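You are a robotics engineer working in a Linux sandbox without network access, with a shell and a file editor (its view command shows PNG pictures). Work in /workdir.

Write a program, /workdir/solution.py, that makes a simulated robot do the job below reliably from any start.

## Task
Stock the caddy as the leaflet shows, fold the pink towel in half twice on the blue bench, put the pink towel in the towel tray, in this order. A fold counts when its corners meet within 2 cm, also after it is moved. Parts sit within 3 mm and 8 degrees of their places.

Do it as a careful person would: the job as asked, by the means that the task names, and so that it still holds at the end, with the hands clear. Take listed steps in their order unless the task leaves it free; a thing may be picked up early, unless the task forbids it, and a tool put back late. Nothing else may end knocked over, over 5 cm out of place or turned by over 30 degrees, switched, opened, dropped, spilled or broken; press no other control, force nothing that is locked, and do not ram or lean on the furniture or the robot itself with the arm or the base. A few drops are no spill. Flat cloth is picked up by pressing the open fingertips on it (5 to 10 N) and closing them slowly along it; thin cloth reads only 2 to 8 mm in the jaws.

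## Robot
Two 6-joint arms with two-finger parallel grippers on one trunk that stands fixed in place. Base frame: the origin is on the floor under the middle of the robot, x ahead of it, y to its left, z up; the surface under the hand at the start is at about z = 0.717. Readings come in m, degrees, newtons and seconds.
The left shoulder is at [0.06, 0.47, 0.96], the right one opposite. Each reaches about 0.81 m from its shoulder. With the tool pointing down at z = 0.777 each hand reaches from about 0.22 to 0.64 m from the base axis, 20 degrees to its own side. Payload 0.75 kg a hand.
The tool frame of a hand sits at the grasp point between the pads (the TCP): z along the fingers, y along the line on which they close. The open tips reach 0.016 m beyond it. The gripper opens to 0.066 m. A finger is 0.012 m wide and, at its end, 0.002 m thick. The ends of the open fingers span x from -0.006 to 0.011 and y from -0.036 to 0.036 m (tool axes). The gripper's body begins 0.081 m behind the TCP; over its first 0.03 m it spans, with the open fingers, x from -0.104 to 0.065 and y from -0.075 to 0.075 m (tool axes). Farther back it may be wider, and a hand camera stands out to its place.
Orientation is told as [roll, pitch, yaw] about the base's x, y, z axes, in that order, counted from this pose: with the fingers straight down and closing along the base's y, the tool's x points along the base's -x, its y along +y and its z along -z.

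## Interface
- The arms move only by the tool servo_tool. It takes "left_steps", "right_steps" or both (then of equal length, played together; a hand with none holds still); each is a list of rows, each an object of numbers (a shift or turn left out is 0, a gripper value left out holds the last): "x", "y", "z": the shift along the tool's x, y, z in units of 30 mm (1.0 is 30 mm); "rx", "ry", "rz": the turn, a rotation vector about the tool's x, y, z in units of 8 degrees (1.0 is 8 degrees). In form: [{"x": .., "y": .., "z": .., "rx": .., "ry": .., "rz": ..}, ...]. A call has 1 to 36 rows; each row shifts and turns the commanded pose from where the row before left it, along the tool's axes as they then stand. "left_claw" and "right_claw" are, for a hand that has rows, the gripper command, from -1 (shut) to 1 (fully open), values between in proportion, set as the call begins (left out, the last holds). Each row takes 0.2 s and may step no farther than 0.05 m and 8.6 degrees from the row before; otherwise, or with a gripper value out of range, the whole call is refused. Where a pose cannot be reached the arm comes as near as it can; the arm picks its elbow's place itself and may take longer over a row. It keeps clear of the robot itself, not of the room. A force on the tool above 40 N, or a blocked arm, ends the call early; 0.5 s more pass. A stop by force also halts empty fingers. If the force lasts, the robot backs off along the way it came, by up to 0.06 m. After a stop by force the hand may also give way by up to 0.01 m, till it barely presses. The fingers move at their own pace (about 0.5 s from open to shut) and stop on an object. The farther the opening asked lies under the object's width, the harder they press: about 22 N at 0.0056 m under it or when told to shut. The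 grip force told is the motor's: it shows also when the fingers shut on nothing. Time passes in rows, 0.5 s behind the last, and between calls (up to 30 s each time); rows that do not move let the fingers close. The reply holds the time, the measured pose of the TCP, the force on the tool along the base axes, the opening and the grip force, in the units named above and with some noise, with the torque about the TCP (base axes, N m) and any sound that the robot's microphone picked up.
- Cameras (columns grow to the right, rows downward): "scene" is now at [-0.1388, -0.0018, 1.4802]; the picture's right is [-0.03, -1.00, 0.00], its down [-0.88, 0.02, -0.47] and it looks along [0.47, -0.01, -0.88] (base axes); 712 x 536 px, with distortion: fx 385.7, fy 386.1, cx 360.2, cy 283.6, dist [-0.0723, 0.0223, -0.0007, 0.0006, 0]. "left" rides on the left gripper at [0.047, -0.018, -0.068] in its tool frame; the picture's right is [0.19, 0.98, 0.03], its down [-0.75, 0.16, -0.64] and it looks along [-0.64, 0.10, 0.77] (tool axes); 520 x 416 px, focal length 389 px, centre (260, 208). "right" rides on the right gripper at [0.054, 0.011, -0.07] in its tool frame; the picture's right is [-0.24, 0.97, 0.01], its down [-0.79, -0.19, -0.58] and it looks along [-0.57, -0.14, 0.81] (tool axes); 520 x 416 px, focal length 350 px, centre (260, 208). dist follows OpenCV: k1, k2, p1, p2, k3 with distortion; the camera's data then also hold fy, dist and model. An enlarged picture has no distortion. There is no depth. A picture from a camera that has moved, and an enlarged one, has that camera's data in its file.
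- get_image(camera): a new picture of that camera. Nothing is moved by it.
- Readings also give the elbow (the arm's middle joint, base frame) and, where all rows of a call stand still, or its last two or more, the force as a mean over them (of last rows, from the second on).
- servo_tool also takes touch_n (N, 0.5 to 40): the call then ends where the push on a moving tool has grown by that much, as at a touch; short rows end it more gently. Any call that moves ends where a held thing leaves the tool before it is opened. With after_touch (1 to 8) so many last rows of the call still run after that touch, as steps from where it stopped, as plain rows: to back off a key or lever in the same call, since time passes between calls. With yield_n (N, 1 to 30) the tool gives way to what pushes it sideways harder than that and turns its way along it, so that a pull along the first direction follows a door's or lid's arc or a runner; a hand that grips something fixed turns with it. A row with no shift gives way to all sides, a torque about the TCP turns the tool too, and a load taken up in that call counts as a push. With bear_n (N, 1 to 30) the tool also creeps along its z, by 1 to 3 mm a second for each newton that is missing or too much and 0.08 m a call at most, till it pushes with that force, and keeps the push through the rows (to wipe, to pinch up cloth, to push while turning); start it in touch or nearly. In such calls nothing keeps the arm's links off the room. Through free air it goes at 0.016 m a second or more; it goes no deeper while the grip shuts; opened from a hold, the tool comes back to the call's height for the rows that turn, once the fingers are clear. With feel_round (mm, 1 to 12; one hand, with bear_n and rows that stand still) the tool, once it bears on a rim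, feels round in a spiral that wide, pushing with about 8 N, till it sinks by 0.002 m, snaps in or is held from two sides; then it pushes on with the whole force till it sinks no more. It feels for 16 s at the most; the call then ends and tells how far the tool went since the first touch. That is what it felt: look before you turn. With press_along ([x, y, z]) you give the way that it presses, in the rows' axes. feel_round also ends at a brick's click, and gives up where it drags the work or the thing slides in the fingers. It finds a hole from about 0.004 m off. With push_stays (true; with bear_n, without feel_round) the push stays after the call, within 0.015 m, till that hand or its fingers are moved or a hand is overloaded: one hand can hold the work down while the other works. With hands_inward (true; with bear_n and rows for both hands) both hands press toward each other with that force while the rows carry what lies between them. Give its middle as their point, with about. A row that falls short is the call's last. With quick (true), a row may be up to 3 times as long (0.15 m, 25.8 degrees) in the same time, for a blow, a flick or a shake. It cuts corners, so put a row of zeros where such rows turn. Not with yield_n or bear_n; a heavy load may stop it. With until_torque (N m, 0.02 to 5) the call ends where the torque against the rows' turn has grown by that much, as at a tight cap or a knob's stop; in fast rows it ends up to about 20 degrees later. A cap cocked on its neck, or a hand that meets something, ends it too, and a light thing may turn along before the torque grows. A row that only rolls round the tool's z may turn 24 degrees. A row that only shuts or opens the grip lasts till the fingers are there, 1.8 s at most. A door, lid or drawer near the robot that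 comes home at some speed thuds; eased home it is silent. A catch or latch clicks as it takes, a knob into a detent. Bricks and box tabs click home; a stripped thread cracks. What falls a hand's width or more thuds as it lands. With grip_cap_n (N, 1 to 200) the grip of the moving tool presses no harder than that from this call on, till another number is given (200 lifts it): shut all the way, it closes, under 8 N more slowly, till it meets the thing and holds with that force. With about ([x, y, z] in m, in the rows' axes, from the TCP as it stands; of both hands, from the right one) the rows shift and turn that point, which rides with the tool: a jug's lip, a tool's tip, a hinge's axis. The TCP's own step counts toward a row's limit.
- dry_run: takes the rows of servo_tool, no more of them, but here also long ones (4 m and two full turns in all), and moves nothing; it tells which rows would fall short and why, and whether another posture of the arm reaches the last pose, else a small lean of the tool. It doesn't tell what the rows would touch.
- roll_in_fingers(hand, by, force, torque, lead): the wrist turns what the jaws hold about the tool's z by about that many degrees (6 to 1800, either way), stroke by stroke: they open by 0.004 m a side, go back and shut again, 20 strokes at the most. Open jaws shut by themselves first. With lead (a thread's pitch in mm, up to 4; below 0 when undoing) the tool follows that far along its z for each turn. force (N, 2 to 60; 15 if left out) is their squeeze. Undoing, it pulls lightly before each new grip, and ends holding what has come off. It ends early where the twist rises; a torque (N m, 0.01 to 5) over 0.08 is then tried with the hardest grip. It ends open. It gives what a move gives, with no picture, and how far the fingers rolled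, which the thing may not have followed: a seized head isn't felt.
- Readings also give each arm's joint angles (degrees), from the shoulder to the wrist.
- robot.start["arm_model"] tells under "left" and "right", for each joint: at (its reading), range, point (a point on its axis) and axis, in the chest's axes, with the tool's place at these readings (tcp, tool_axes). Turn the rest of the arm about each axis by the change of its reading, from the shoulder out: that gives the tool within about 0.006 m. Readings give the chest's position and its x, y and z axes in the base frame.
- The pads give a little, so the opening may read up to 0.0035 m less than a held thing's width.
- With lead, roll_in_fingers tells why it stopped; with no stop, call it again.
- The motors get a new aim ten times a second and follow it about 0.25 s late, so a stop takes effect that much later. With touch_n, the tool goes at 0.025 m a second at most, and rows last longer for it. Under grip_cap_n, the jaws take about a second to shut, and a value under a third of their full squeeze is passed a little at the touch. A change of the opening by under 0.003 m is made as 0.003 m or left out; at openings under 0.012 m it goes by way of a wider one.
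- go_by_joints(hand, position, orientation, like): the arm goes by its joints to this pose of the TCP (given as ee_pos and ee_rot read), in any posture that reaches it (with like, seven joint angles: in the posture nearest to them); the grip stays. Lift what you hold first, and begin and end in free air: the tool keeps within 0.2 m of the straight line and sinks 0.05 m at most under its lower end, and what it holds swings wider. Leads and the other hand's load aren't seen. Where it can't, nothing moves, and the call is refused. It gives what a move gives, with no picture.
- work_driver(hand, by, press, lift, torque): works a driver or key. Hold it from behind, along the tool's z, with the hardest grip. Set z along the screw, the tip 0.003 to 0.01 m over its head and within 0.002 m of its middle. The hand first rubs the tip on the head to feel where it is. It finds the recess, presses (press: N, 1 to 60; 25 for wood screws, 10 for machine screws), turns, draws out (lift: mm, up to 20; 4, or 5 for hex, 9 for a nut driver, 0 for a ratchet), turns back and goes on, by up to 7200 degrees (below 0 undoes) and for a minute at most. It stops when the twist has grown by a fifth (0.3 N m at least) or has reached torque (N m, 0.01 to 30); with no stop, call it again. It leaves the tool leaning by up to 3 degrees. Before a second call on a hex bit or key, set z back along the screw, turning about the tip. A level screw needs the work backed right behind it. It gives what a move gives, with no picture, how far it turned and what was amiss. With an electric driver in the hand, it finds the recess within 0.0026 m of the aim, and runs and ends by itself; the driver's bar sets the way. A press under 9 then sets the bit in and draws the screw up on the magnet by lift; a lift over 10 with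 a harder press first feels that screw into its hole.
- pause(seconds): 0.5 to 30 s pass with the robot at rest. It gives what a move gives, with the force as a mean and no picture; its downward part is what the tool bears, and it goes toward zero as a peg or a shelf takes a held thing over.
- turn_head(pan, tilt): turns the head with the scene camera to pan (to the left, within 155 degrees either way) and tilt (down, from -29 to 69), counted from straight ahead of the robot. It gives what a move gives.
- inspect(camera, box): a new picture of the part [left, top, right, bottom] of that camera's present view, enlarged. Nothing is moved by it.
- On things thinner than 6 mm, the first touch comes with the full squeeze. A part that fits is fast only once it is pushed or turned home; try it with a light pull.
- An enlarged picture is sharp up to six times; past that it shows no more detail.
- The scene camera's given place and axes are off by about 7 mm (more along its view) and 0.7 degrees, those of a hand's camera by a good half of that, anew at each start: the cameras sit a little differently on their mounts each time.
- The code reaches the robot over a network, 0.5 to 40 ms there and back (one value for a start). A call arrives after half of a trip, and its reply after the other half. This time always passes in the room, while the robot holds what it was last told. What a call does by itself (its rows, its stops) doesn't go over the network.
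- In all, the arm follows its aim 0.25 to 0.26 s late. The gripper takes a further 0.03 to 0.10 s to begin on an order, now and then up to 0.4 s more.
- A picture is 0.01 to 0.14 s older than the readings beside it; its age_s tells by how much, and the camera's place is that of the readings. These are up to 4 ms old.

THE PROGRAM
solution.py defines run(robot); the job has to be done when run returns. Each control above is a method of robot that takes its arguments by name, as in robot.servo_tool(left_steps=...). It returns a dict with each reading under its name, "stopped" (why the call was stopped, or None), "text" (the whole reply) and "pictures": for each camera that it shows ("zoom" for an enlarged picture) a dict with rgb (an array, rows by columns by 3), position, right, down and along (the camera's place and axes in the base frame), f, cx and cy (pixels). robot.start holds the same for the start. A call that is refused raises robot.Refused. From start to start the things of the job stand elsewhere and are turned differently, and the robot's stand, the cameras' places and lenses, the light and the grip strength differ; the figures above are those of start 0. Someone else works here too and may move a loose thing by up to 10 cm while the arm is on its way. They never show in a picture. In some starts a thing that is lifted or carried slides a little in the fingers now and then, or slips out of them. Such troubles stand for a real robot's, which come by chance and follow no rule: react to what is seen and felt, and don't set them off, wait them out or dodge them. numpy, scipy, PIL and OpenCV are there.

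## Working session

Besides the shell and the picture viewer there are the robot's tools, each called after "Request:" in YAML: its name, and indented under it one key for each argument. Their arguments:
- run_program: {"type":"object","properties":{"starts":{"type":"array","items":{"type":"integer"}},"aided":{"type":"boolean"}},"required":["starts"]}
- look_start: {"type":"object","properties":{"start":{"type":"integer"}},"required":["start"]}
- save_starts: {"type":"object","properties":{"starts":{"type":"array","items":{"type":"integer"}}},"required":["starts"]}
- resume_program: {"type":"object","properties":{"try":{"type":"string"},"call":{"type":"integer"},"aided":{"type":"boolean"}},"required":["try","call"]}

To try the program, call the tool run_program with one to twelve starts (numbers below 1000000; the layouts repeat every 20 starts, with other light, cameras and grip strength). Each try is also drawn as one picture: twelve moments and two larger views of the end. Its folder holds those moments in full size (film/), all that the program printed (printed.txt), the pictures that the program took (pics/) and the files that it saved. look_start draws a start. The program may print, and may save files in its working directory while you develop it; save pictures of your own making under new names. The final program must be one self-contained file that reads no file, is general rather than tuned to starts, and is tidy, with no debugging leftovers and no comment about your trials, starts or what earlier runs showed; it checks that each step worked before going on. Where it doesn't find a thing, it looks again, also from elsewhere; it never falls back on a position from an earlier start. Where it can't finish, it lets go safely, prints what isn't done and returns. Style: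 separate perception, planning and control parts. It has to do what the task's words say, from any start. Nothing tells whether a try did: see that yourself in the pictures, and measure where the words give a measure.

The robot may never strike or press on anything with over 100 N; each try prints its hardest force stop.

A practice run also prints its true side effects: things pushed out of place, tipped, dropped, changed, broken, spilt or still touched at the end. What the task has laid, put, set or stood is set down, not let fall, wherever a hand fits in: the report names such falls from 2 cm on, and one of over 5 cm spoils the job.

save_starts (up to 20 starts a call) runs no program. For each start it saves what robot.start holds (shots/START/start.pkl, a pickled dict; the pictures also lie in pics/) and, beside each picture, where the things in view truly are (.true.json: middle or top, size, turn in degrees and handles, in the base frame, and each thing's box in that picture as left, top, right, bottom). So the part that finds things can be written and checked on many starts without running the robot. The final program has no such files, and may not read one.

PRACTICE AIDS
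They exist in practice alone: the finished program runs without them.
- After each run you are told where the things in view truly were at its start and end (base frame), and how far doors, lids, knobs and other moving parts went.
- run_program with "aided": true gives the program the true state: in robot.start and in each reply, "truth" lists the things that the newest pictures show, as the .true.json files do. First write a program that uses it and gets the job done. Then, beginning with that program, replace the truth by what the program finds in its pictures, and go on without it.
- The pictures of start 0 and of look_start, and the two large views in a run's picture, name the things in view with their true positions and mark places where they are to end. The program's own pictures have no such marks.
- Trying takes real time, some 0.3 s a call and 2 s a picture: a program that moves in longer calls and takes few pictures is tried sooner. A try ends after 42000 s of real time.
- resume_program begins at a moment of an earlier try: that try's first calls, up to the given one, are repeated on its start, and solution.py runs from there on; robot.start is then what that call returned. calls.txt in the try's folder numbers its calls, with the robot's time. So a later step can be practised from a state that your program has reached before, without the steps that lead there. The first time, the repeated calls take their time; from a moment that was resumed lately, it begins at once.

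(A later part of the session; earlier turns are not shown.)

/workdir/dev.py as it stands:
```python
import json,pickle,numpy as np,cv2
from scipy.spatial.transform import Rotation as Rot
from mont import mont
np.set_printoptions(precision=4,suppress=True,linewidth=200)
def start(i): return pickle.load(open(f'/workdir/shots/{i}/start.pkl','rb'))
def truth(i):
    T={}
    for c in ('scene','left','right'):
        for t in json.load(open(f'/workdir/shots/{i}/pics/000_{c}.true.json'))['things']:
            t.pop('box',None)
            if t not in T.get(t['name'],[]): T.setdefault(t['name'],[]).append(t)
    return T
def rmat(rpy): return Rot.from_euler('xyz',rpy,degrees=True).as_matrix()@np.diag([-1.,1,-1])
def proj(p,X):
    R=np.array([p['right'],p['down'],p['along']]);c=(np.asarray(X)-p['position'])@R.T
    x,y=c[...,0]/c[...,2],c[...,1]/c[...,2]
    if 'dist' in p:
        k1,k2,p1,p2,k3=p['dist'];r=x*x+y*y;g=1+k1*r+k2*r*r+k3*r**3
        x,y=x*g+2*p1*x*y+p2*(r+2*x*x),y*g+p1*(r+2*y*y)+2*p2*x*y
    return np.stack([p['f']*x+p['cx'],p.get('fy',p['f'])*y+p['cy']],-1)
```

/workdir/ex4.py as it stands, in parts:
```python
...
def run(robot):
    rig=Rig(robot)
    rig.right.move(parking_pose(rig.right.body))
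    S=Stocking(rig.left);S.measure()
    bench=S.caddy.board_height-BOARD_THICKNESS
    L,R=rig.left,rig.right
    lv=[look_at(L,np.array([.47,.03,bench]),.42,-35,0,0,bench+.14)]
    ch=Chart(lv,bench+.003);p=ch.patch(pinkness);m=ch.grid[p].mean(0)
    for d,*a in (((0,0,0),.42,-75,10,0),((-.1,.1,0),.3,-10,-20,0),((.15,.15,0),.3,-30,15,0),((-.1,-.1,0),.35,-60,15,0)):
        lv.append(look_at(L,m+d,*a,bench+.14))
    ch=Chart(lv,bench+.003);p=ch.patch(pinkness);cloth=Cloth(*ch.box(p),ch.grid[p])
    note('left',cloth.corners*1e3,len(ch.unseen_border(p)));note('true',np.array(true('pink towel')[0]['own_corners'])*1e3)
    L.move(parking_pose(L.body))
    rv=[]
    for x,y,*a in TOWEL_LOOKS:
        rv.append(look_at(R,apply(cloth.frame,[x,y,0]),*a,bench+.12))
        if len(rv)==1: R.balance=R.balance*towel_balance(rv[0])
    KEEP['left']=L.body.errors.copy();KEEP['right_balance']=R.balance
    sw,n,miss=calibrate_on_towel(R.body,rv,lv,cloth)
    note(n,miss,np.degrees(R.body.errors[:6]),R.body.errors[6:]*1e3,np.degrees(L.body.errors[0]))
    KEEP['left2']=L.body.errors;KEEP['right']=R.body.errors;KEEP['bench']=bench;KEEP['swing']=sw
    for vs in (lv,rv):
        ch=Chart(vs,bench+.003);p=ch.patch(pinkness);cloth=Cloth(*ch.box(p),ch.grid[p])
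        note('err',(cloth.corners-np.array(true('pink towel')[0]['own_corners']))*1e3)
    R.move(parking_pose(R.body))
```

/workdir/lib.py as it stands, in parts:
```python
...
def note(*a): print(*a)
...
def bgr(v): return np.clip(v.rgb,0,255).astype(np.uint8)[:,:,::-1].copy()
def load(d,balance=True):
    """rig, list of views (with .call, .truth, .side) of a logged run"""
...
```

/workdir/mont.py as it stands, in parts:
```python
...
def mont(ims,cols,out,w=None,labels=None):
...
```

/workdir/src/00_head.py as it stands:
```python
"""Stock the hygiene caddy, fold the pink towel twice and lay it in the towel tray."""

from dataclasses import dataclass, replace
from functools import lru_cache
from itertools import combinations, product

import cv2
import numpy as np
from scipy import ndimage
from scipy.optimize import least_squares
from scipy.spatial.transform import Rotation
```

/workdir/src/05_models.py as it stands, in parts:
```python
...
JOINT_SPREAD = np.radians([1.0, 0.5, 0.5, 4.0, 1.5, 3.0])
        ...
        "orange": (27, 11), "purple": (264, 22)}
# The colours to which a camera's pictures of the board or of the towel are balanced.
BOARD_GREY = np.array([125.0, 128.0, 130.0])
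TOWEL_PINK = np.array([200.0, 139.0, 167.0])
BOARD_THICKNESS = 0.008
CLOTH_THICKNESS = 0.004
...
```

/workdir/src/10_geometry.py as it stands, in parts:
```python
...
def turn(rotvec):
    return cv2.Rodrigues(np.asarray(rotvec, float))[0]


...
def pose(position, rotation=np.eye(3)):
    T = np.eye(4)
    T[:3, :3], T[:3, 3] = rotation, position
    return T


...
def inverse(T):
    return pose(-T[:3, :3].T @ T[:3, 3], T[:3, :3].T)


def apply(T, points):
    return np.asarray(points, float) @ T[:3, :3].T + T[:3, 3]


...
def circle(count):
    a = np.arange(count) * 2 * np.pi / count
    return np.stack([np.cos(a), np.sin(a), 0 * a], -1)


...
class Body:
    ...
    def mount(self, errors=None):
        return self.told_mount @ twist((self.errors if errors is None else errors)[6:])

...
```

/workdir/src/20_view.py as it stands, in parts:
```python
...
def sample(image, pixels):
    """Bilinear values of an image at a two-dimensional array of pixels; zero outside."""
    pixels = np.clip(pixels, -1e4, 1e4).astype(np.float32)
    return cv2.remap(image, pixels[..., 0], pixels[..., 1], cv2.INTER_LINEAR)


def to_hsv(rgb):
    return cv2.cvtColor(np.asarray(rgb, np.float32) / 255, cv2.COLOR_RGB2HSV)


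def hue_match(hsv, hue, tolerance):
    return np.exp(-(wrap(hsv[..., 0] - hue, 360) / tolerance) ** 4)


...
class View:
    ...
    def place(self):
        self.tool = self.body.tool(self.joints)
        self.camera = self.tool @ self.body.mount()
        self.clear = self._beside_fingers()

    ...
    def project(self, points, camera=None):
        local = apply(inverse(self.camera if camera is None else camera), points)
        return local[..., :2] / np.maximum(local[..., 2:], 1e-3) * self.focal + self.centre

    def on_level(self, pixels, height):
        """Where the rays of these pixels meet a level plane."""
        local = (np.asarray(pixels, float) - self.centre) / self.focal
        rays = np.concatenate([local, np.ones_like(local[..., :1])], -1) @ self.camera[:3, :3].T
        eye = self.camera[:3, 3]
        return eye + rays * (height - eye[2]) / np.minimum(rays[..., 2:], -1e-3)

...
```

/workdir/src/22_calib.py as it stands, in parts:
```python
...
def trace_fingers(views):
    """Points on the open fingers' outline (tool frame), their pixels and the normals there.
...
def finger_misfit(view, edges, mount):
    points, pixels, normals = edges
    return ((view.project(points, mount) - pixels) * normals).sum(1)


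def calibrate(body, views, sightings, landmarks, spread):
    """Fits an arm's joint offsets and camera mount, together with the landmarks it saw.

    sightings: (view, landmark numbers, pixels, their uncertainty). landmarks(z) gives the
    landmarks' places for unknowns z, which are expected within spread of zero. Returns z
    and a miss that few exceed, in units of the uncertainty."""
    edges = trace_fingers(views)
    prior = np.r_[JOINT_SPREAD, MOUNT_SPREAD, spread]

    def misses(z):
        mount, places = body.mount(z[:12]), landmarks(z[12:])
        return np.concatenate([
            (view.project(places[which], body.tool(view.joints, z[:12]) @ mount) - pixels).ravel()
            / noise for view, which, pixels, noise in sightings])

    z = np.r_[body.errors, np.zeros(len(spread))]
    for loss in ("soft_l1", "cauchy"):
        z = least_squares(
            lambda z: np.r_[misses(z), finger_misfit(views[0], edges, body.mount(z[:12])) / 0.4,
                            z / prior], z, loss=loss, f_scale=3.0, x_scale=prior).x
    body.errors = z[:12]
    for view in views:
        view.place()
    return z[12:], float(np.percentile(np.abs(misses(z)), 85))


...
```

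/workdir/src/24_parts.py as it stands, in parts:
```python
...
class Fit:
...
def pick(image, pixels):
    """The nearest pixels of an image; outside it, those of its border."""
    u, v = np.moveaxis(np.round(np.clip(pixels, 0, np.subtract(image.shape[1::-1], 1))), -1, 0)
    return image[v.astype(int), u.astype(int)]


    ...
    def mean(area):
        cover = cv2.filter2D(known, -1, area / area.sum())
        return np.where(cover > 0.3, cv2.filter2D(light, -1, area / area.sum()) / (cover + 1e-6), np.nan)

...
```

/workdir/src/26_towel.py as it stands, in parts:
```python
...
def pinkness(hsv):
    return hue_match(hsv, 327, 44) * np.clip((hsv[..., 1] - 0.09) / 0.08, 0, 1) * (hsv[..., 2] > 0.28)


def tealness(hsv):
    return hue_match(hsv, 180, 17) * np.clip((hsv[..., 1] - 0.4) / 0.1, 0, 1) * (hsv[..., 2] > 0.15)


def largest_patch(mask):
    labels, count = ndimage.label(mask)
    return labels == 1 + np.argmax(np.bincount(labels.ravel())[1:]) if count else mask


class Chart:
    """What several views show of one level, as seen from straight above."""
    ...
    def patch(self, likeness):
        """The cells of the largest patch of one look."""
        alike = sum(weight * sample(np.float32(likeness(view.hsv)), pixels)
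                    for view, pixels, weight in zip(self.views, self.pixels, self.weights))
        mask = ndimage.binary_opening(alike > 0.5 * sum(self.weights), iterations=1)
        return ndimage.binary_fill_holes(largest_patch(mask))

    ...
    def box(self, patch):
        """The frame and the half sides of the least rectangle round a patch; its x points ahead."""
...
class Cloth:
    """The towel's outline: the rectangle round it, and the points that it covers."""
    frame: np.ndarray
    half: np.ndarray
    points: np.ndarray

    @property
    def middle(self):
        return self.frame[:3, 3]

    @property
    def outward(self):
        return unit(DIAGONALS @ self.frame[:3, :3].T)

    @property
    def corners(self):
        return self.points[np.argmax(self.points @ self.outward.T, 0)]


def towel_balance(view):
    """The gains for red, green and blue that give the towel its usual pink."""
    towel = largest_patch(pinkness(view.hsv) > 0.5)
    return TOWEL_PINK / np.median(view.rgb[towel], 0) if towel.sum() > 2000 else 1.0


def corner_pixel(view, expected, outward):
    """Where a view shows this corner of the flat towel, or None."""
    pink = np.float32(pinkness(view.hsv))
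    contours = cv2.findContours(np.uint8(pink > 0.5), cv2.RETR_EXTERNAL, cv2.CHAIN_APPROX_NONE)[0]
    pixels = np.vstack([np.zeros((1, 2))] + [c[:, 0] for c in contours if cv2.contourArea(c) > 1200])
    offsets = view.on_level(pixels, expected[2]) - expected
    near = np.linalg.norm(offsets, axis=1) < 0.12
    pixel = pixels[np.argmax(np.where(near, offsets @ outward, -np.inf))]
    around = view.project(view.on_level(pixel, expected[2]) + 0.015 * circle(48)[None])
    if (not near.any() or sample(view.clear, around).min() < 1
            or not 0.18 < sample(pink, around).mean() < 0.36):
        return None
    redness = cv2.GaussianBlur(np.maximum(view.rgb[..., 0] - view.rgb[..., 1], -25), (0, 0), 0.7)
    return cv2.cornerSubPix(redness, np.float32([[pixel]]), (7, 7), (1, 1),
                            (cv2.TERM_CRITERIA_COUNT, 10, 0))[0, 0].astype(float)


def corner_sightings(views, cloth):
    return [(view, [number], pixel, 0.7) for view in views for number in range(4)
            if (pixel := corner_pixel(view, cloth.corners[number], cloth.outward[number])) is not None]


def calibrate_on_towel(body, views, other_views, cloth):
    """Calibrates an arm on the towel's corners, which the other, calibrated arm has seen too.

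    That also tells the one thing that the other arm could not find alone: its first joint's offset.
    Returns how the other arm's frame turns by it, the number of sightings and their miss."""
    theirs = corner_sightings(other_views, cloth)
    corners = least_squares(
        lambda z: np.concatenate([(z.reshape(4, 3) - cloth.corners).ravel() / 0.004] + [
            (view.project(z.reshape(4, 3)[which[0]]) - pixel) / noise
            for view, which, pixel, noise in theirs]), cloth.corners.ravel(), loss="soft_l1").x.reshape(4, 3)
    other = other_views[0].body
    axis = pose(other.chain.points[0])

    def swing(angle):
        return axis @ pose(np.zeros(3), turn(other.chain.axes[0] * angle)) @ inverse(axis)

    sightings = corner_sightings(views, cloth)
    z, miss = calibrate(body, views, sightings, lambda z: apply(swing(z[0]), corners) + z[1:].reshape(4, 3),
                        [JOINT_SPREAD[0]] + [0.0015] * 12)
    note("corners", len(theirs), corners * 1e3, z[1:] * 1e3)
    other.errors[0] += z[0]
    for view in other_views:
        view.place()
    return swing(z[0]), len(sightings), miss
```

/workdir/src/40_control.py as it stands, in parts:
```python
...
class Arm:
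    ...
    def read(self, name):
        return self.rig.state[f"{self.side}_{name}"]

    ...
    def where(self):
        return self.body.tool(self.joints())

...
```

View /workdir/tmp/m.png

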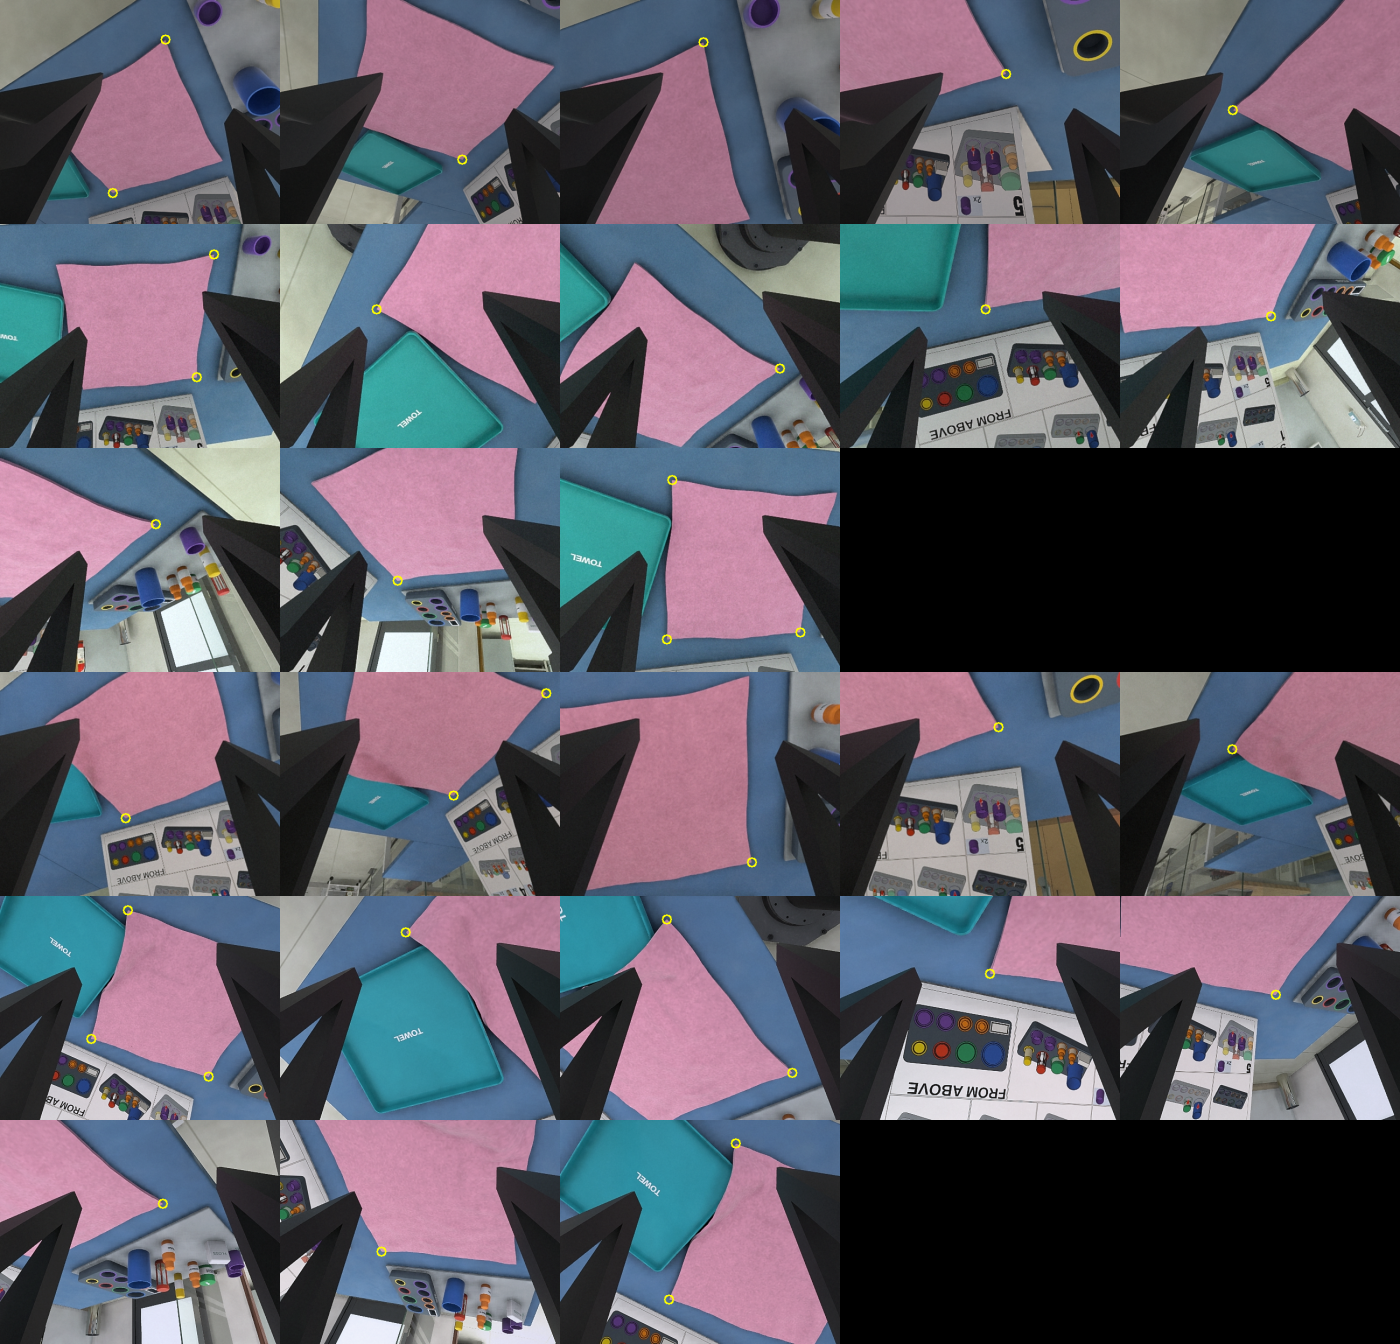

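```bash
cd /workdir && cat > tmp/a.py <<'E'
import sys;sys.path.insert(0,'/workdir')
from lib import *
ims=[]
for s in (0,2,13,14,16,19):
    rig,V,caddy,L=load(f'runs/013_start{s}');K=L['keep'];lv=V[-13:-8];rv=V[-8:]
    e=trace_fingers(rv);light=np.sort([v.rgb.max(2) for v in rv],0)[-2:].mean(0)
    im=cv2.cvtColor(np.uint8(np.clip(light,0,255)),cv2.COLOR_GRAY2BGR)
    for p in e[1]: cv2.circle(im,tuple(np.round(p).astype(int).tolist()),1,(0,255,255),-1)
    for p in rv[0].project(e[0],rig.right.body.told_mount): cv2.circle(im,tuple(np.round(p).astype(int).tolist()),1,(0,0,255),-1)
    m=finger_misfit(rv[0],e,rig.right.body.mount());print(s,len(m),np.abs(m).mean().round(2),np.abs(m).max().round(2))
    ims.append(im)
mont(ims,3,'tmp/m.png')
E
python3 tmp/a.py
```

```text
0 84 0.11 0.32
2 84 0.08 0.25
13 77 0.11 0.35
14 81 0.17 0.53
16 79 0.09 0.41
19 83 0.13 0.49
```

View /workdir/tmp/m.png

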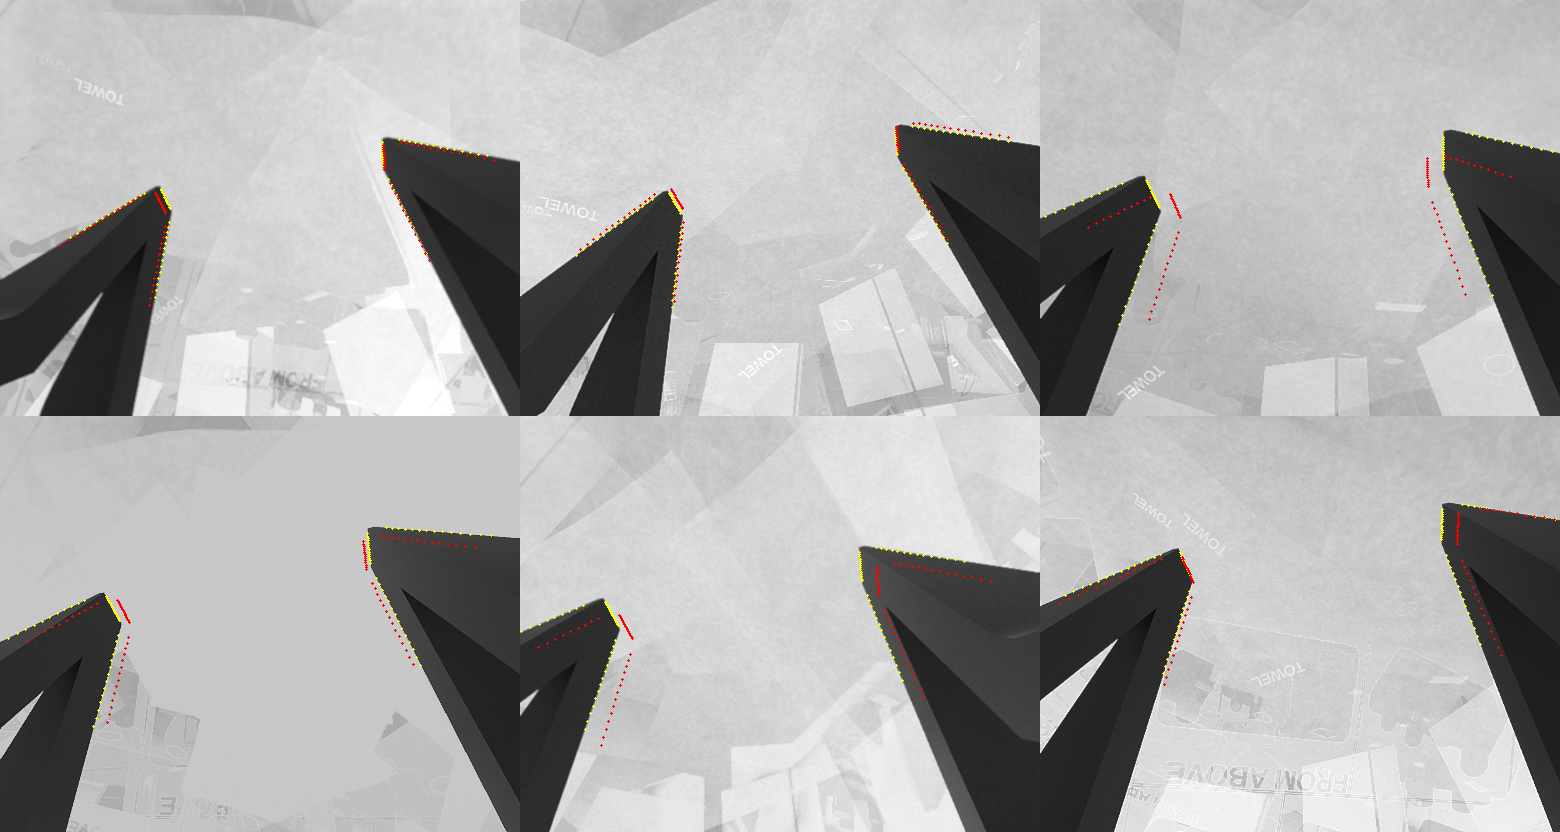

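```bash
cd /workdir && python3 - <<'E'
p='/workdir/src/26_towel.py';s=open(p).read()
a=s.index('    theirs = corner_sightings(other_views, cloth)');
s=s[:a]+'''    other = other_views[0].body
    axis = pose(other.chain.points[0])
    sightings, theirs = corner_sightings(views, cloth), corner_sightings(other_views, cloth)

    def swing(z):
        return axis @ pose(np.zeros(3), turn(other.chain.axes[0] * z[0])) @ inverse(axis)

    def corners(z):
        return cloth.corners + z[1:].reshape(4, 3)

    def their_misses(z):
        return np.ravel([(view.project(corners(z)[which]) - pixel) / (2 * noise)
                         for view, which, pixel, noise in theirs])

    z, miss = calibrate(body, views, sightings, lambda z: apply(swing(z), corners(z)),
                        [JOINT_SPREAD[0]] + [0.01, 0.01, 0.002] * 4, their_misses)
    note("corners", len(theirs), z[1:] * 1e3, np.abs(their_misses(z)).max())
    other.errors[0] += z[0]
    for view in other_views:
        view.place()
    return swing(z), len(sightings), miss


'''
s=s.replace("0.18 < sample","0.12 < sample").replace("0.015 * circle(48)","0.012 * circle(48)").replace("    @property\n    def corners(self)","    @cached_property\n    def corners(self)")
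open(p,'w').write(s)
p='/workdir/src/00_head.py';s=open(p).read();open(p,'w').write(s.replace("import lru_cache","import cached_property, lru_cache"))
p='/workdir/src/22_calib.py';s=open(p).read()
s=s.replace("def calibrate(body, views, sightings, landmarks, spread):","def calibrate(body, views, sightings, landmarks, spread, further=lambda z: []):")
s=s.replace('''which are expected within spread of zero. Returns z
    and a miss that few exceed, in units of the uncertainty."""''','''which are expected within spread of zero and should keep
    further(z) small. Returns z and a miss that few exceed, in units of the uncertainty."""''')
s=s.replace("                            z / prior], z, loss=loss","                            further(z[12:]), z / prior], z, loss=loss")
open(p,'w').write(s)
E
cat > tmp/a.py <<'E'
import sys;sys.path.insert(0,'/workdir')
from lib import *
np.set_printoptions(precision=1,suppress=True,linewidth=200)
for s in (0,2,13,14,16,19):
    rig,V,caddy,L=load(f'runs/013_start{s}');K=L['keep'];lv=V[-13:-8];rv=V[-8:]
    rig.right.body.errors=np.zeros(12);[v.place() for v in rv]
    ch=Chart(lv,K['bench']+.003);p=ch.patch(pinkness);cloth=Cloth(*ch.box(p),ch.grid[p])
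    sw,n,miss=calibrate_on_towel(rig.right.body,rv,lv,cloth);print(s,n,round(miss,2),np.degrees(rig.right.body.errors[:6]),np.degrees(rig.left.body.errors[0]).round(2))
    tr=np.array([t for t in rv[0].truth if t['name']=='pink towel'][0]['own_corners'])
    for vs in (lv,rv):
        ch=Chart(vs,K['bench']+.003);p=ch.patch(pinkness);cloth=Cloth(*ch.box(p),ch.grid[p]);print('   ',((cloth.corners-tr)*1e3)[:,:2].ravel())
E
python3 tmp/a.py
```

```text
corners 6 [ 0.8 -1.9  2.5 -2.6  1.9  1.8 -1.7 -2.4  0.7  1.   0.5  1.4] 0.8376297148521417
0 13 0.55 [ 1.7  0.5  0.1 -4.9 -1.  -3.2] 0.61
    [-2.   1.   0.5 -1.5  1.  -0.5  0.  -0.5]
    [-0.5 -2.   0.5 -0.  -2.  -0.5  0.  -0.5]
corners 7 [-0.3  2.8  3.5 -5.1  4.1  3.7 -3.3  1.2  0.9 -0.5  1.7  1.7] 1.3547987142572182
2 12 0.59 [-2.5 -0.4  0.5  6.6 -1.3  0.7] 0.32
    [ 5.5 -0.  10.  -2.5  8.5  0.5  6.   1.5]
    [7.  4.5 5.5 3.5 4.  3.5 6.  3. ]
corners 9 [-0.8  2.   1.9 -4.5  3.9  2.8 -3.7 -2.2  0.6  1.2  0.1  1. ] 1.2746334291799957
13 8 0.71 [ 0.2  0.4 -0.1 -1.1 -0.8 -1.6] 1.34
    [ 3.5 -0.   7.  -6.5  5.5 -0.   3.5 -0.5]
    [ 3.5 -0.   4.  -0.5  2.5 -0.   2.  -0.5]
corners 6 [ 0.7  1.1  2.8 -3.4 -0.7  1.8 -0.2 -1.9  1.3  1.1  2.1  0.6] 1.333292090902591
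14 11 40.31 [ 1.   0.1 -0.2 -2.9  1.3 -0.8] -0.51
    [-4.5 -5.  -4.  -4.  -3.  -2.5 -3.  -5. ]
    [-3.  -3.5 -4.  -4.  -4.5 -2.5 -6.  -5. ]
corners 9 [-1.4  0.7  1.5 -2.6  2.4  4.4 -3.   6.   4.5 -4.   3.7  3.5] 1.296246053072017
16 11 0.71 [-1.2 -0.  -0.1  3.1 -0.9  2. ] 1.35
    [ 7.5  2.5  7.5 -1.5 10.5 -4.5 12.  -2. ]
    [ 9.   4.   6.   3.   7.5  1.5 10.5  1. ]
corners 6 [ 1.2 -3.2  1.5 -8.9 11.7 10.  -1.3 -0.5  2.   1.6  1.1  0.6] 1.3271795128910722
19 13 0.71 [-1.2  0.3 -0.3  1.7  2.4  1.9] 0.45
    [  0.   -2.5   4.5 -14.5   3.   -5.5   3.   -6. ]
    [ 3.  -5.5  0.  -4.   1.5 -4.   1.5 -6. ]
```

```bash
cd /workdir && sed -i 's/sample(view.clear, around).min() < 1$/sample(view.clear, around).min() < 0.99/; s/0.12 < sample(pink/0.17 < sample(pink/; s/0.012 \* circle(48)/0.015 * circle(48)/' src/26_towel.py && python3 tmp/a.py
```

```text
corners 6 [ 0.8 -2.   2.4 -2.6  1.8  1.6 -1.6 -2.4  0.6  1.1  0.5  1.3] 0.8615271778452893
0 12 0.43 [ 1.7  0.4  0.2 -4.9 -1.1 -3.2] 0.62
    [-2.   1.  -1.  -0.   1.  -0.5  0.  -0.5]
    [-0.5 -2.   0.5 -0.  -2.  -0.5  0.  -0.5]
corners 6 [-0.2  2.8  3.  -5.1  4.   3.6 -3.4  1.1  0.7 -0.6  1.4  1.2] 1.4782548665860824
2 12 0.59 [-2.5 -0.4  0.5  6.6 -1.3  0.7] 0.34
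    [ 5.5 -0.   8.5 -2.5  8.5  0.5  6.   1.5]
    [5.5 1.5 5.5 3.5 4.  3.5 4.5 1.5]
corners 9 [-0.8  2.   1.9 -4.5  3.9  2.8 -3.7 -2.2  0.6  1.2  0.1  1. ] 1.2746334291799957
13 8 0.71 [ 0.2  0.4 -0.1 -1.1 -0.8 -1.6] 1.34
    [ 3.5 -0.   7.  -6.5  5.5 -0.   3.5 -0.5]
    [ 3.5 -0.   4.  -0.5  2.5 -0.   2.  -0.5]
corners 6 [ 0.7  1.   2.9 -3.4 -0.7  1.8 -0.3 -1.9  1.3  1.1  2.2  0.7] 1.3594187002978841
14 10 1.82 [ 0.9  0.1 -0.2 -2.9  1.3 -0.8] -0.51
    [-4.5 -5.  -4.  -4.  -3.  -2.5 -3.  -5. ]
    [-3.  -3.5 -4.  -4.  -4.5 -2.5 -6.  -5. ]
corners 8 [-1.3  0.6  1.1 -2.6  2.2  3.9 -2.9  5.7  4.  -3.8  3.4  3. ] 1.4518747610705014
16 10 0.68 [-1.2 -0.  -0.   3.1 -1.   2. ] 1.33
    [ 7.5  2.5  7.5 -1.5 10.5 -4.5 12.  -2. ]
    [10.5  4.   6.   3.   7.5  1.5  9.   2.5]
corners 6 [ 1.2 -3.2  1.5 -8.9 11.7 10.  -1.3 -0.5  2.   1.6  1.1  0.6] 1.3271795128910722
19 13 0.71 [-1.2  0.3 -0.3  1.7  2.4  1.9] 0.45
    [  0.   -2.5   4.5 -14.5   3.   -5.5   3.   -6. ]
    [ 3.  -5.5  0.  -4.   1.5 -4.   1.5 -6. ]
```

```bash
cd /workdir && cat > tmp/b.py <<'E'
import sys;sys.path.insert(0,'/workdir')
from lib import *
np.set_printoptions(precision=2,suppress=True,linewidth=200)
for s in (2,14):
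    rig,V,caddy,L=load(f'runs/013_start{s}');K=L['keep'];lv=V[-13:-8];rv=V[-8:]
    ch=Chart(lv,K['bench']+.003);p=ch.patch(pinkness);cloth=Cloth(*ch.box(p),ch.grid[p])
    ex=[[v.project(c) for c in apply(K['swing'],cloth.corners)] for v in rv]
    rig.right.body.errors=np.zeros(12);[v.place() for v in rv]
    for i,view in enumerate(rv):
      for n in range(4):
        expected,outward=cloth.corners[n],cloth.outward[n]
        pink = np.float32(pinkness(view.hsv))
        contours = cv2.findContours(np.uint8(pink > 0.5), cv2.RETR_EXTERNAL, cv2.CHAIN_APPROX_NONE)[0]
        pixels = np.vstack([np.zeros((1, 2))] + [c[:, 0] for c in contours if cv2.contourArea(c) > 1200])
        offsets = view.on_level(pixels, expected[2]) - expected
        near = np.linalg.norm(offsets, axis=1) < 0.12
        pixel = pixels[np.argmax(np.where(near, offsets @ outward, -np.inf))]
        around = view.project(view.on_level(pixel, expected[2]) + 0.015 * circle(48)[None])
        got=corner_pixel(view,expected,outward)
        if pick(view.clear,ex[i][n])>0 or got is not None: print(s,i,n,ex[i][n].round(),pixel,sample(view.clear, around).min(),sample(pink, around).mean().round(2),got)
E
python3 tmp/b.py
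```

```text
2 0 0 [394.  54.] [396.  58.] 1.0 0.25 [397.14  56.49]
2 0 1 [100.  77.] [104.  76.] 1.0 0.27 [103.24  74.94]
2 0 3 [365. 284.] [364. 284.] 1.0 0.3 [365.31 284.4 ]
2 1 1 [180. 164.] [180. 158.] 1.0 0.27 [178.75 157.74]
2 1 2 [474. 337.] [474. 332.] 0.0 0.13 None
2 2 0 [408. 264.] [407. 269.] 1.0 0.27 [408.48 268.47]
2 2 1 [131.  69.] [0. 0.] 0.0 0.0 None
2 2 3 [225. 413.] [220. 412.] 0.0 0.33 None
2 3 2 [268. 160.] [270. 156.] 1.0 0.25 [269.53 157.8 ]
2 4 2 [  5. 204.] [  9. 201.] 0.0 0.24 None
2 4 3 [279. 170.] [278. 171.] 1.0 0.29 [279.68 170.92]
2 5 0 [287. 136.] [287. 141.] 1.0 0.28 [288.5  140.98]
2 6 2 [53. 65.] [0. 0.] 0.0 0.0 None
2 6 3 [218. 246.] [217. 245.] 1.0 0.29 [217.91 246.33]
2 7 0 [511.  80.] [513.  84.] 0.0 0.26 None
2 7 1 [203.  62.] [208.  60.] 1.0 0.26 [207.62  59.04]
2 7 2 [197. 357.] [199. 354.] 1.0 0.26 [198.43 355.31]
2 7 3 [445. 341.] [444. 341.] 1.0 0.29 [445.57 341.6 ]
14 0 1 [198.  49.] [197.  48.] 1.0 0.27 [197.35  47.21]
14 0 2 [151. 289.] [ 92. 326.] 0.0 0.14 None
14 0 3 [368. 346.] [371. 393.] 1.0 0.29 [371. 393.]
14 1 1 [204. 104.] [202. 101.] 1.0 0.25 [201.4  100.81]
14 2 0 [400. 354.] [399. 357.] 1.0 0.26 [399.88 357.47]
14 2 1 [160.  63.] [0. 0.] 0.0 0.0 None
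14 3 2 [247. 191.] [143. 247.] 0.0 0.3 None
14 4 3 [258. 218.] [258. 253.] 1.0 0.31 [258. 253.]
14 5 0 [250. 171.] [249. 175.] 1.0 0.28 [249.73 175.24]
14 6 0 [394. 306.] [392. 308.] 1.0 0.26 [392.86 308.51]
14 6 2 [26. 39.] [0. 0.] 0.0 0.0 None
14 6 3 [149. 278.] [150. 279.] 1.0 0.27 [149.3  279.41]
14 7 1 [279.  74.] [280.  71.] 1.0 0.25 [280.2   70.67]
14 7 2 [179. 377.] [179. 377.] 1.0 0.28 [178.19 377.42]
```

```bash
cd /workdir && python3 - <<'E'
p='/workdir/src/26_towel.py';s=open(p).read()
a=s.index('def towel_balance');b=s.index('def corner_pixel')
s=s[:a]+'''def bench_colour(view):
    """The bench's blue beside the towel, by which one camera's colours are matched to the other's."""
    towel = largest_patch(pinkness(view.hsv) > 0.5)
    distance = ndimage.distance_transform_edt(~towel)
    bench = ((abs(distance - 25) < 15) & (hue_match(view.hsv, 215, 22) > 0.4)
             & (view.hsv[..., 1] > 0.2) & (view.hsv[..., 1] < 0.58) & (view.hsv[..., 2] > 0.3))
    return np.median(view.rgb[bench], 0) if bench.sum() > 300 else None


'''+s[b:]
s=s.replace('''    pixels = np.vstack([np.zeros((1, 2))] + [c[:, 0] for c in contours if cv2.contourArea(c) > 1200])
    offsets = view.on_level(pixels, expected[2]) - expected
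    near = np.linalg.norm(offsets, axis=1) < 0.12
    pixel = pixels[np.argmax(np.where(near, offsets @ outward, -np.inf))]
''','''    pixels = np.vstack([np.zeros((0, 2))] + [c[:, 0] for c in contours if cv2.contourArea(c) > 1200])
    offsets = view.on_level(pixels, expected[2]) - expected
    near = np.linalg.norm(offsets, axis=1) < 0.12
    if not near.any():
        return None
    pixel = pixels[near][np.argmax(offsets[near] @ outward)]
''').replace('''    if (not near.any() or sample(view.clear, around).min() < 0.99
            or not 0.17 < sample(pink, around).mean() < 0.36):''','''    if sample(view.clear, around).min() < 0.99 or not 0.19 < sample(pink, around).mean() < 0.35:''')
s=s.replace("(hsv[..., 1] - 0.09) / 0.08","(hsv[..., 1] - 0.12) / 0.08").replace("0.015 * circle(48)","0.012 * circle(48)")
open(p,'w').write(s)
p='/workdir/src/05_models.py';s=open(p).read()
s=s.replace('''# The colours to which a camera's pictures of the board or of the towel are balanced.''','''# The grey to which a camera's picture of the board is balanced.''').replace("TOWEL_PINK = np.array([200.0, 139.0, 167.0])\n","")
open(p,'w').write(s)
E
cat > tmp/a.py <<'E'
import sys;sys.path.insert(0,'/workdir')
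from lib import *
np.set_printoptions(precision=1,suppress=True,linewidth=200)
ims=[]
for s in (0,2,13,14,16,19):
    rig,V,caddy,L=load(f'runs/013_start{s}');K=L['keep'];lv=V[-13:-8];rv=V[-8:]
    rig.right.body.errors=np.zeros(12)
    def reb(g):
        for v in rv: v.rgb=np.float32(v.rgb*g);v.hsv=to_hsv(cv2.GaussianBlur(v.rgb,(0,0),.7));v.place()
    reb(1/K['right_balance']);reb(bench_colour(lv[0])/bench_colour(rv[0]))
    ch=Chart(lv,K['bench']+.003);p=ch.patch(pinkness);cloth=Cloth(*ch.box(p),ch.grid[p])
    sw,n,miss=calibrate_on_towel(rig.right.body,rv,lv,cloth);print(s,n,round(miss,2),np.degrees(rig.right.body.errors[:6]),np.degrees(rig.left.body.errors[0]).round(2))
    tr=np.array([t for t in rv[0].truth if t['name']=='pink towel'][0]['own_corners'])
    for vs in (lv,rv):
        ch=Chart(vs,K['bench']+.003);p=ch.patch(pinkness);cloth=Cloth(*ch.box(p),ch.grid[p]);print('   ',((cloth.corners-tr)*1e3)[:,:2].ravel(),[ (np.median(v.hsv[largest_patch(pinkness(v.hsv)>.5)],0)*[1,100,100]).round().astype(int).tolist() for v in vs[::3]])
    for v in (lv[0],lv[3],rv[0],rv[3],rv[4]):
        im=bgr(v);im[pinkness(v.hsv)>.5]=(0,255,255);im[tealness(v.hsv)>.5]=(0,120,0);ims.append(im)
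mont(ims,5,'tmp/m.png',240)
E
python3 tmp/a.py
```

```text
corners 6 [ 0.8 -1.9  2.5 -2.6  1.9  1.8 -0.2 -0.9  0.7  1.   0.5  1.4] 0.837997849355239
0 13 0.55 [ 1.7  0.5  0.1 -4.9 -1.  -3.2] 0.61
    [-2.   1.   0.5 -1.5  1.  -0.5  0.  -0.5] [[335, 35, 83], [335, 35, 81]]
    [-0.5 -2.   0.5 -0.  -2.  -0.5  0.  -0.5] [[334, 31, 79], [335, 30, 83], [335, 31, 83]]
corners 7 [-0.3  2.8  3.5 -5.2  4.2  3.  -3.4 -0.5  0.7 -0.3  1.7  1.5] 1.6904709453731521
2 14 0.88 [-2.4 -0.4  0.5  6.6 -1.4  0.7] 0.31
    [ 5.5 -0.  10.  -2.5  8.5  0.5  6.   1.5] [[334, 31, 67], [334, 31, 69]]
    [5.5 3.  5.5 3.5 5.5 3.5 6.  3. ] [[335, 36, 72], [335, 34, 67], [335, 35, 75]]
corners 9 [-0.8  2.   1.9 -4.6  3.9  2.8 -2.2 -0.7  0.5  1.2  0.1  1. ] 1.2792038029312738
13 8 0.7 [ 0.2  0.4 -0.1 -1.1 -0.8 -1.5] 1.34
    [ 3.5 -0.   7.  -6.5  5.5 -0.   2.  -0.5] [[331, 32, 92], [331, 33, 91]]
    [ 3.5 -0.   4.  -0.5  2.5 -0.   0.5 -0.5] [[333, 32, 88], [334, 32, 68], [333, 32, 79]]
corners 6 [-1.1  0.6  3.5 -3.2  0.2  1.6 -0.6 -1.9  0.5  1.6  2.2  1.1] 0.965916113764901
14 14 0.63 [ 0.7 -0.1  0.5 -2.7  0.3 -1.2] -0.79
    [-3.  -3.5 -1.  -2.5 -1.5 -1.  -1.5 -3.5] [[331, 21, 76], [326, 19, 76]]
    [ 0.  -2.  -1.  -1.  -3.   0.5 -3.  -2. ] [[311, 21, 77], [322, 26, 77], [313, 22, 77]]
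corners 9 [-1.4  0.7  1.5 -2.5  2.4  4.4 -3.1  4.5  4.5 -4.   3.8  3.5] 1.3242433826221958
16 11 0.65 [-1.2 -0.  -0.1  3.1 -0.9  2. ] 1.37
    [ 7.5  2.5  7.5 -1.5  9.  -4.5 12.  -2. ] [[340, 33, 59], [341, 32, 66]]
    [10.5  4.   6.   3.   6.  -0.   9.   2.5] [[332, 33, 56], [332, 33, 55], [332, 33, 57]]
corners 6 [ 1.2 -3.2  1.5 -8.9 11.7 10.  -1.3 -0.5  2.   1.6  1.1  0.6] 1.3274125338826286
19 13 0.72 [-1.2  0.3 -0.3  1.7  2.4  1.9] 0.45
    [  0.   -2.5   4.5 -14.5   3.   -5.5   3.   -6. ] [[341, 33, 76], [341, 33, 75]]
    [ 3.  -5.5 -1.5 -2.5  1.5 -4.   1.5 -6. ] [[330, 30, 77], [331, 29, 74], [330, 29, 78]]
```

View /workdir/tmp/m.png

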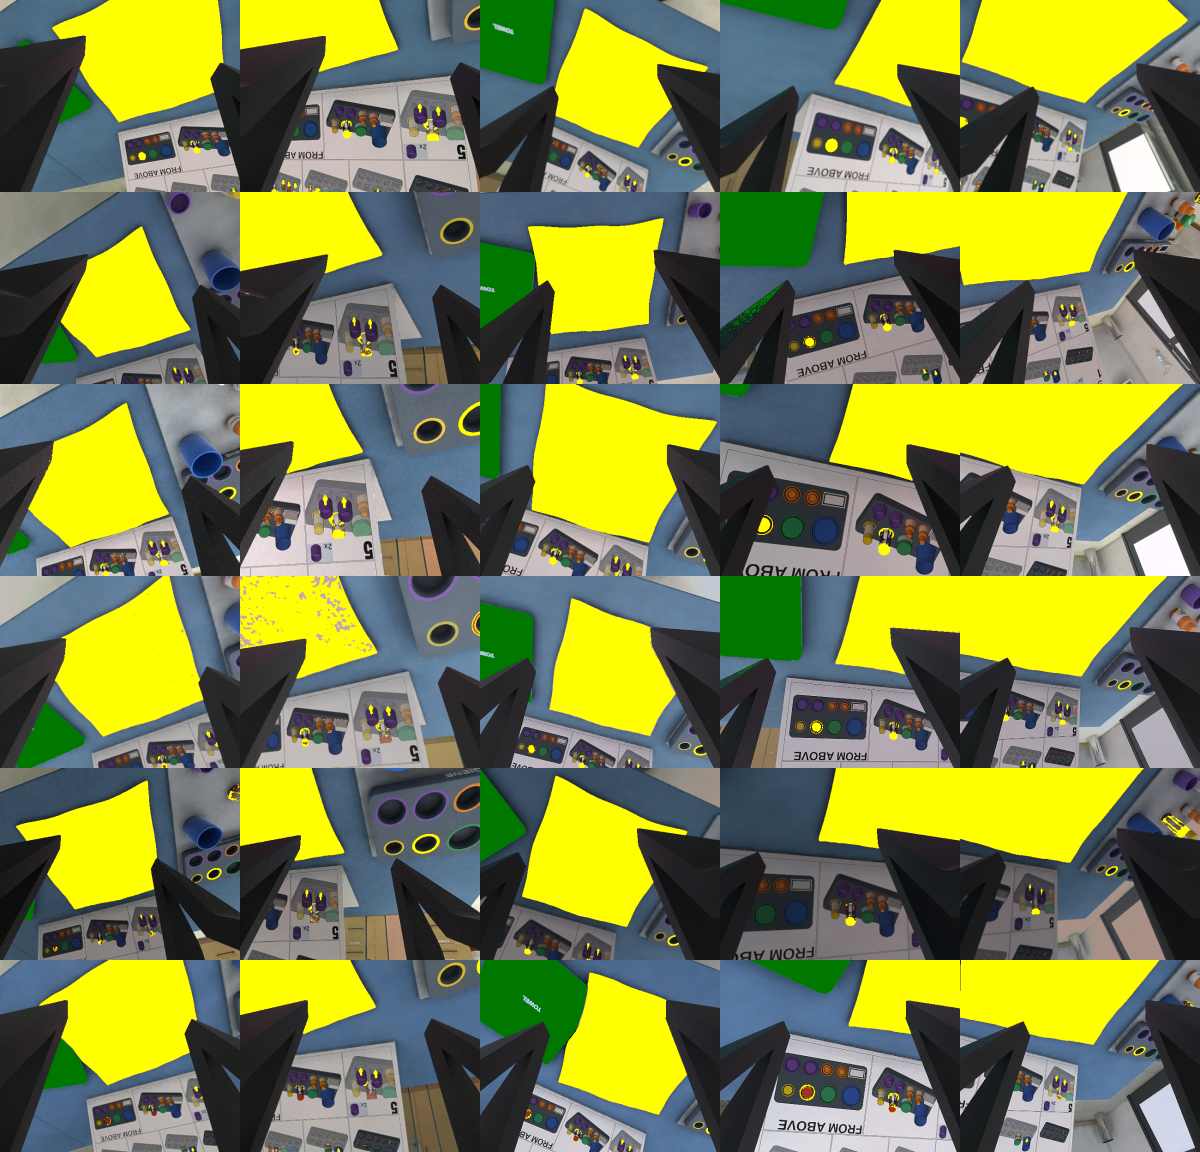

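```bash
cd /workdir && grep -l bear_n runs/*/calls.txt; f=$(grep -l bear_n runs/*/calls.txt | tail -1); cut -c1-220 $f | tail -22; ls $(dirname $f); cut -c1-250 $(dirname $f)/printed.txt | tail -30
```

```text
__pycache__
an1.py
an2.py
an3.py
an4.py
build.sh
dev.py
devhook.py
ex1.py
ex2.py
ex3.py
ex4.py
exbase.py
lib.py
mont.py
pics
plot.py
ringdev.py
runs
shots
solution.py
src
start0
tmpdirname: missing operand
Try 'dirname --help' for more information.
dirname: missing operand
Try 'dirname --help' for more information.
cut: /printed.txt: No such file or directory
```

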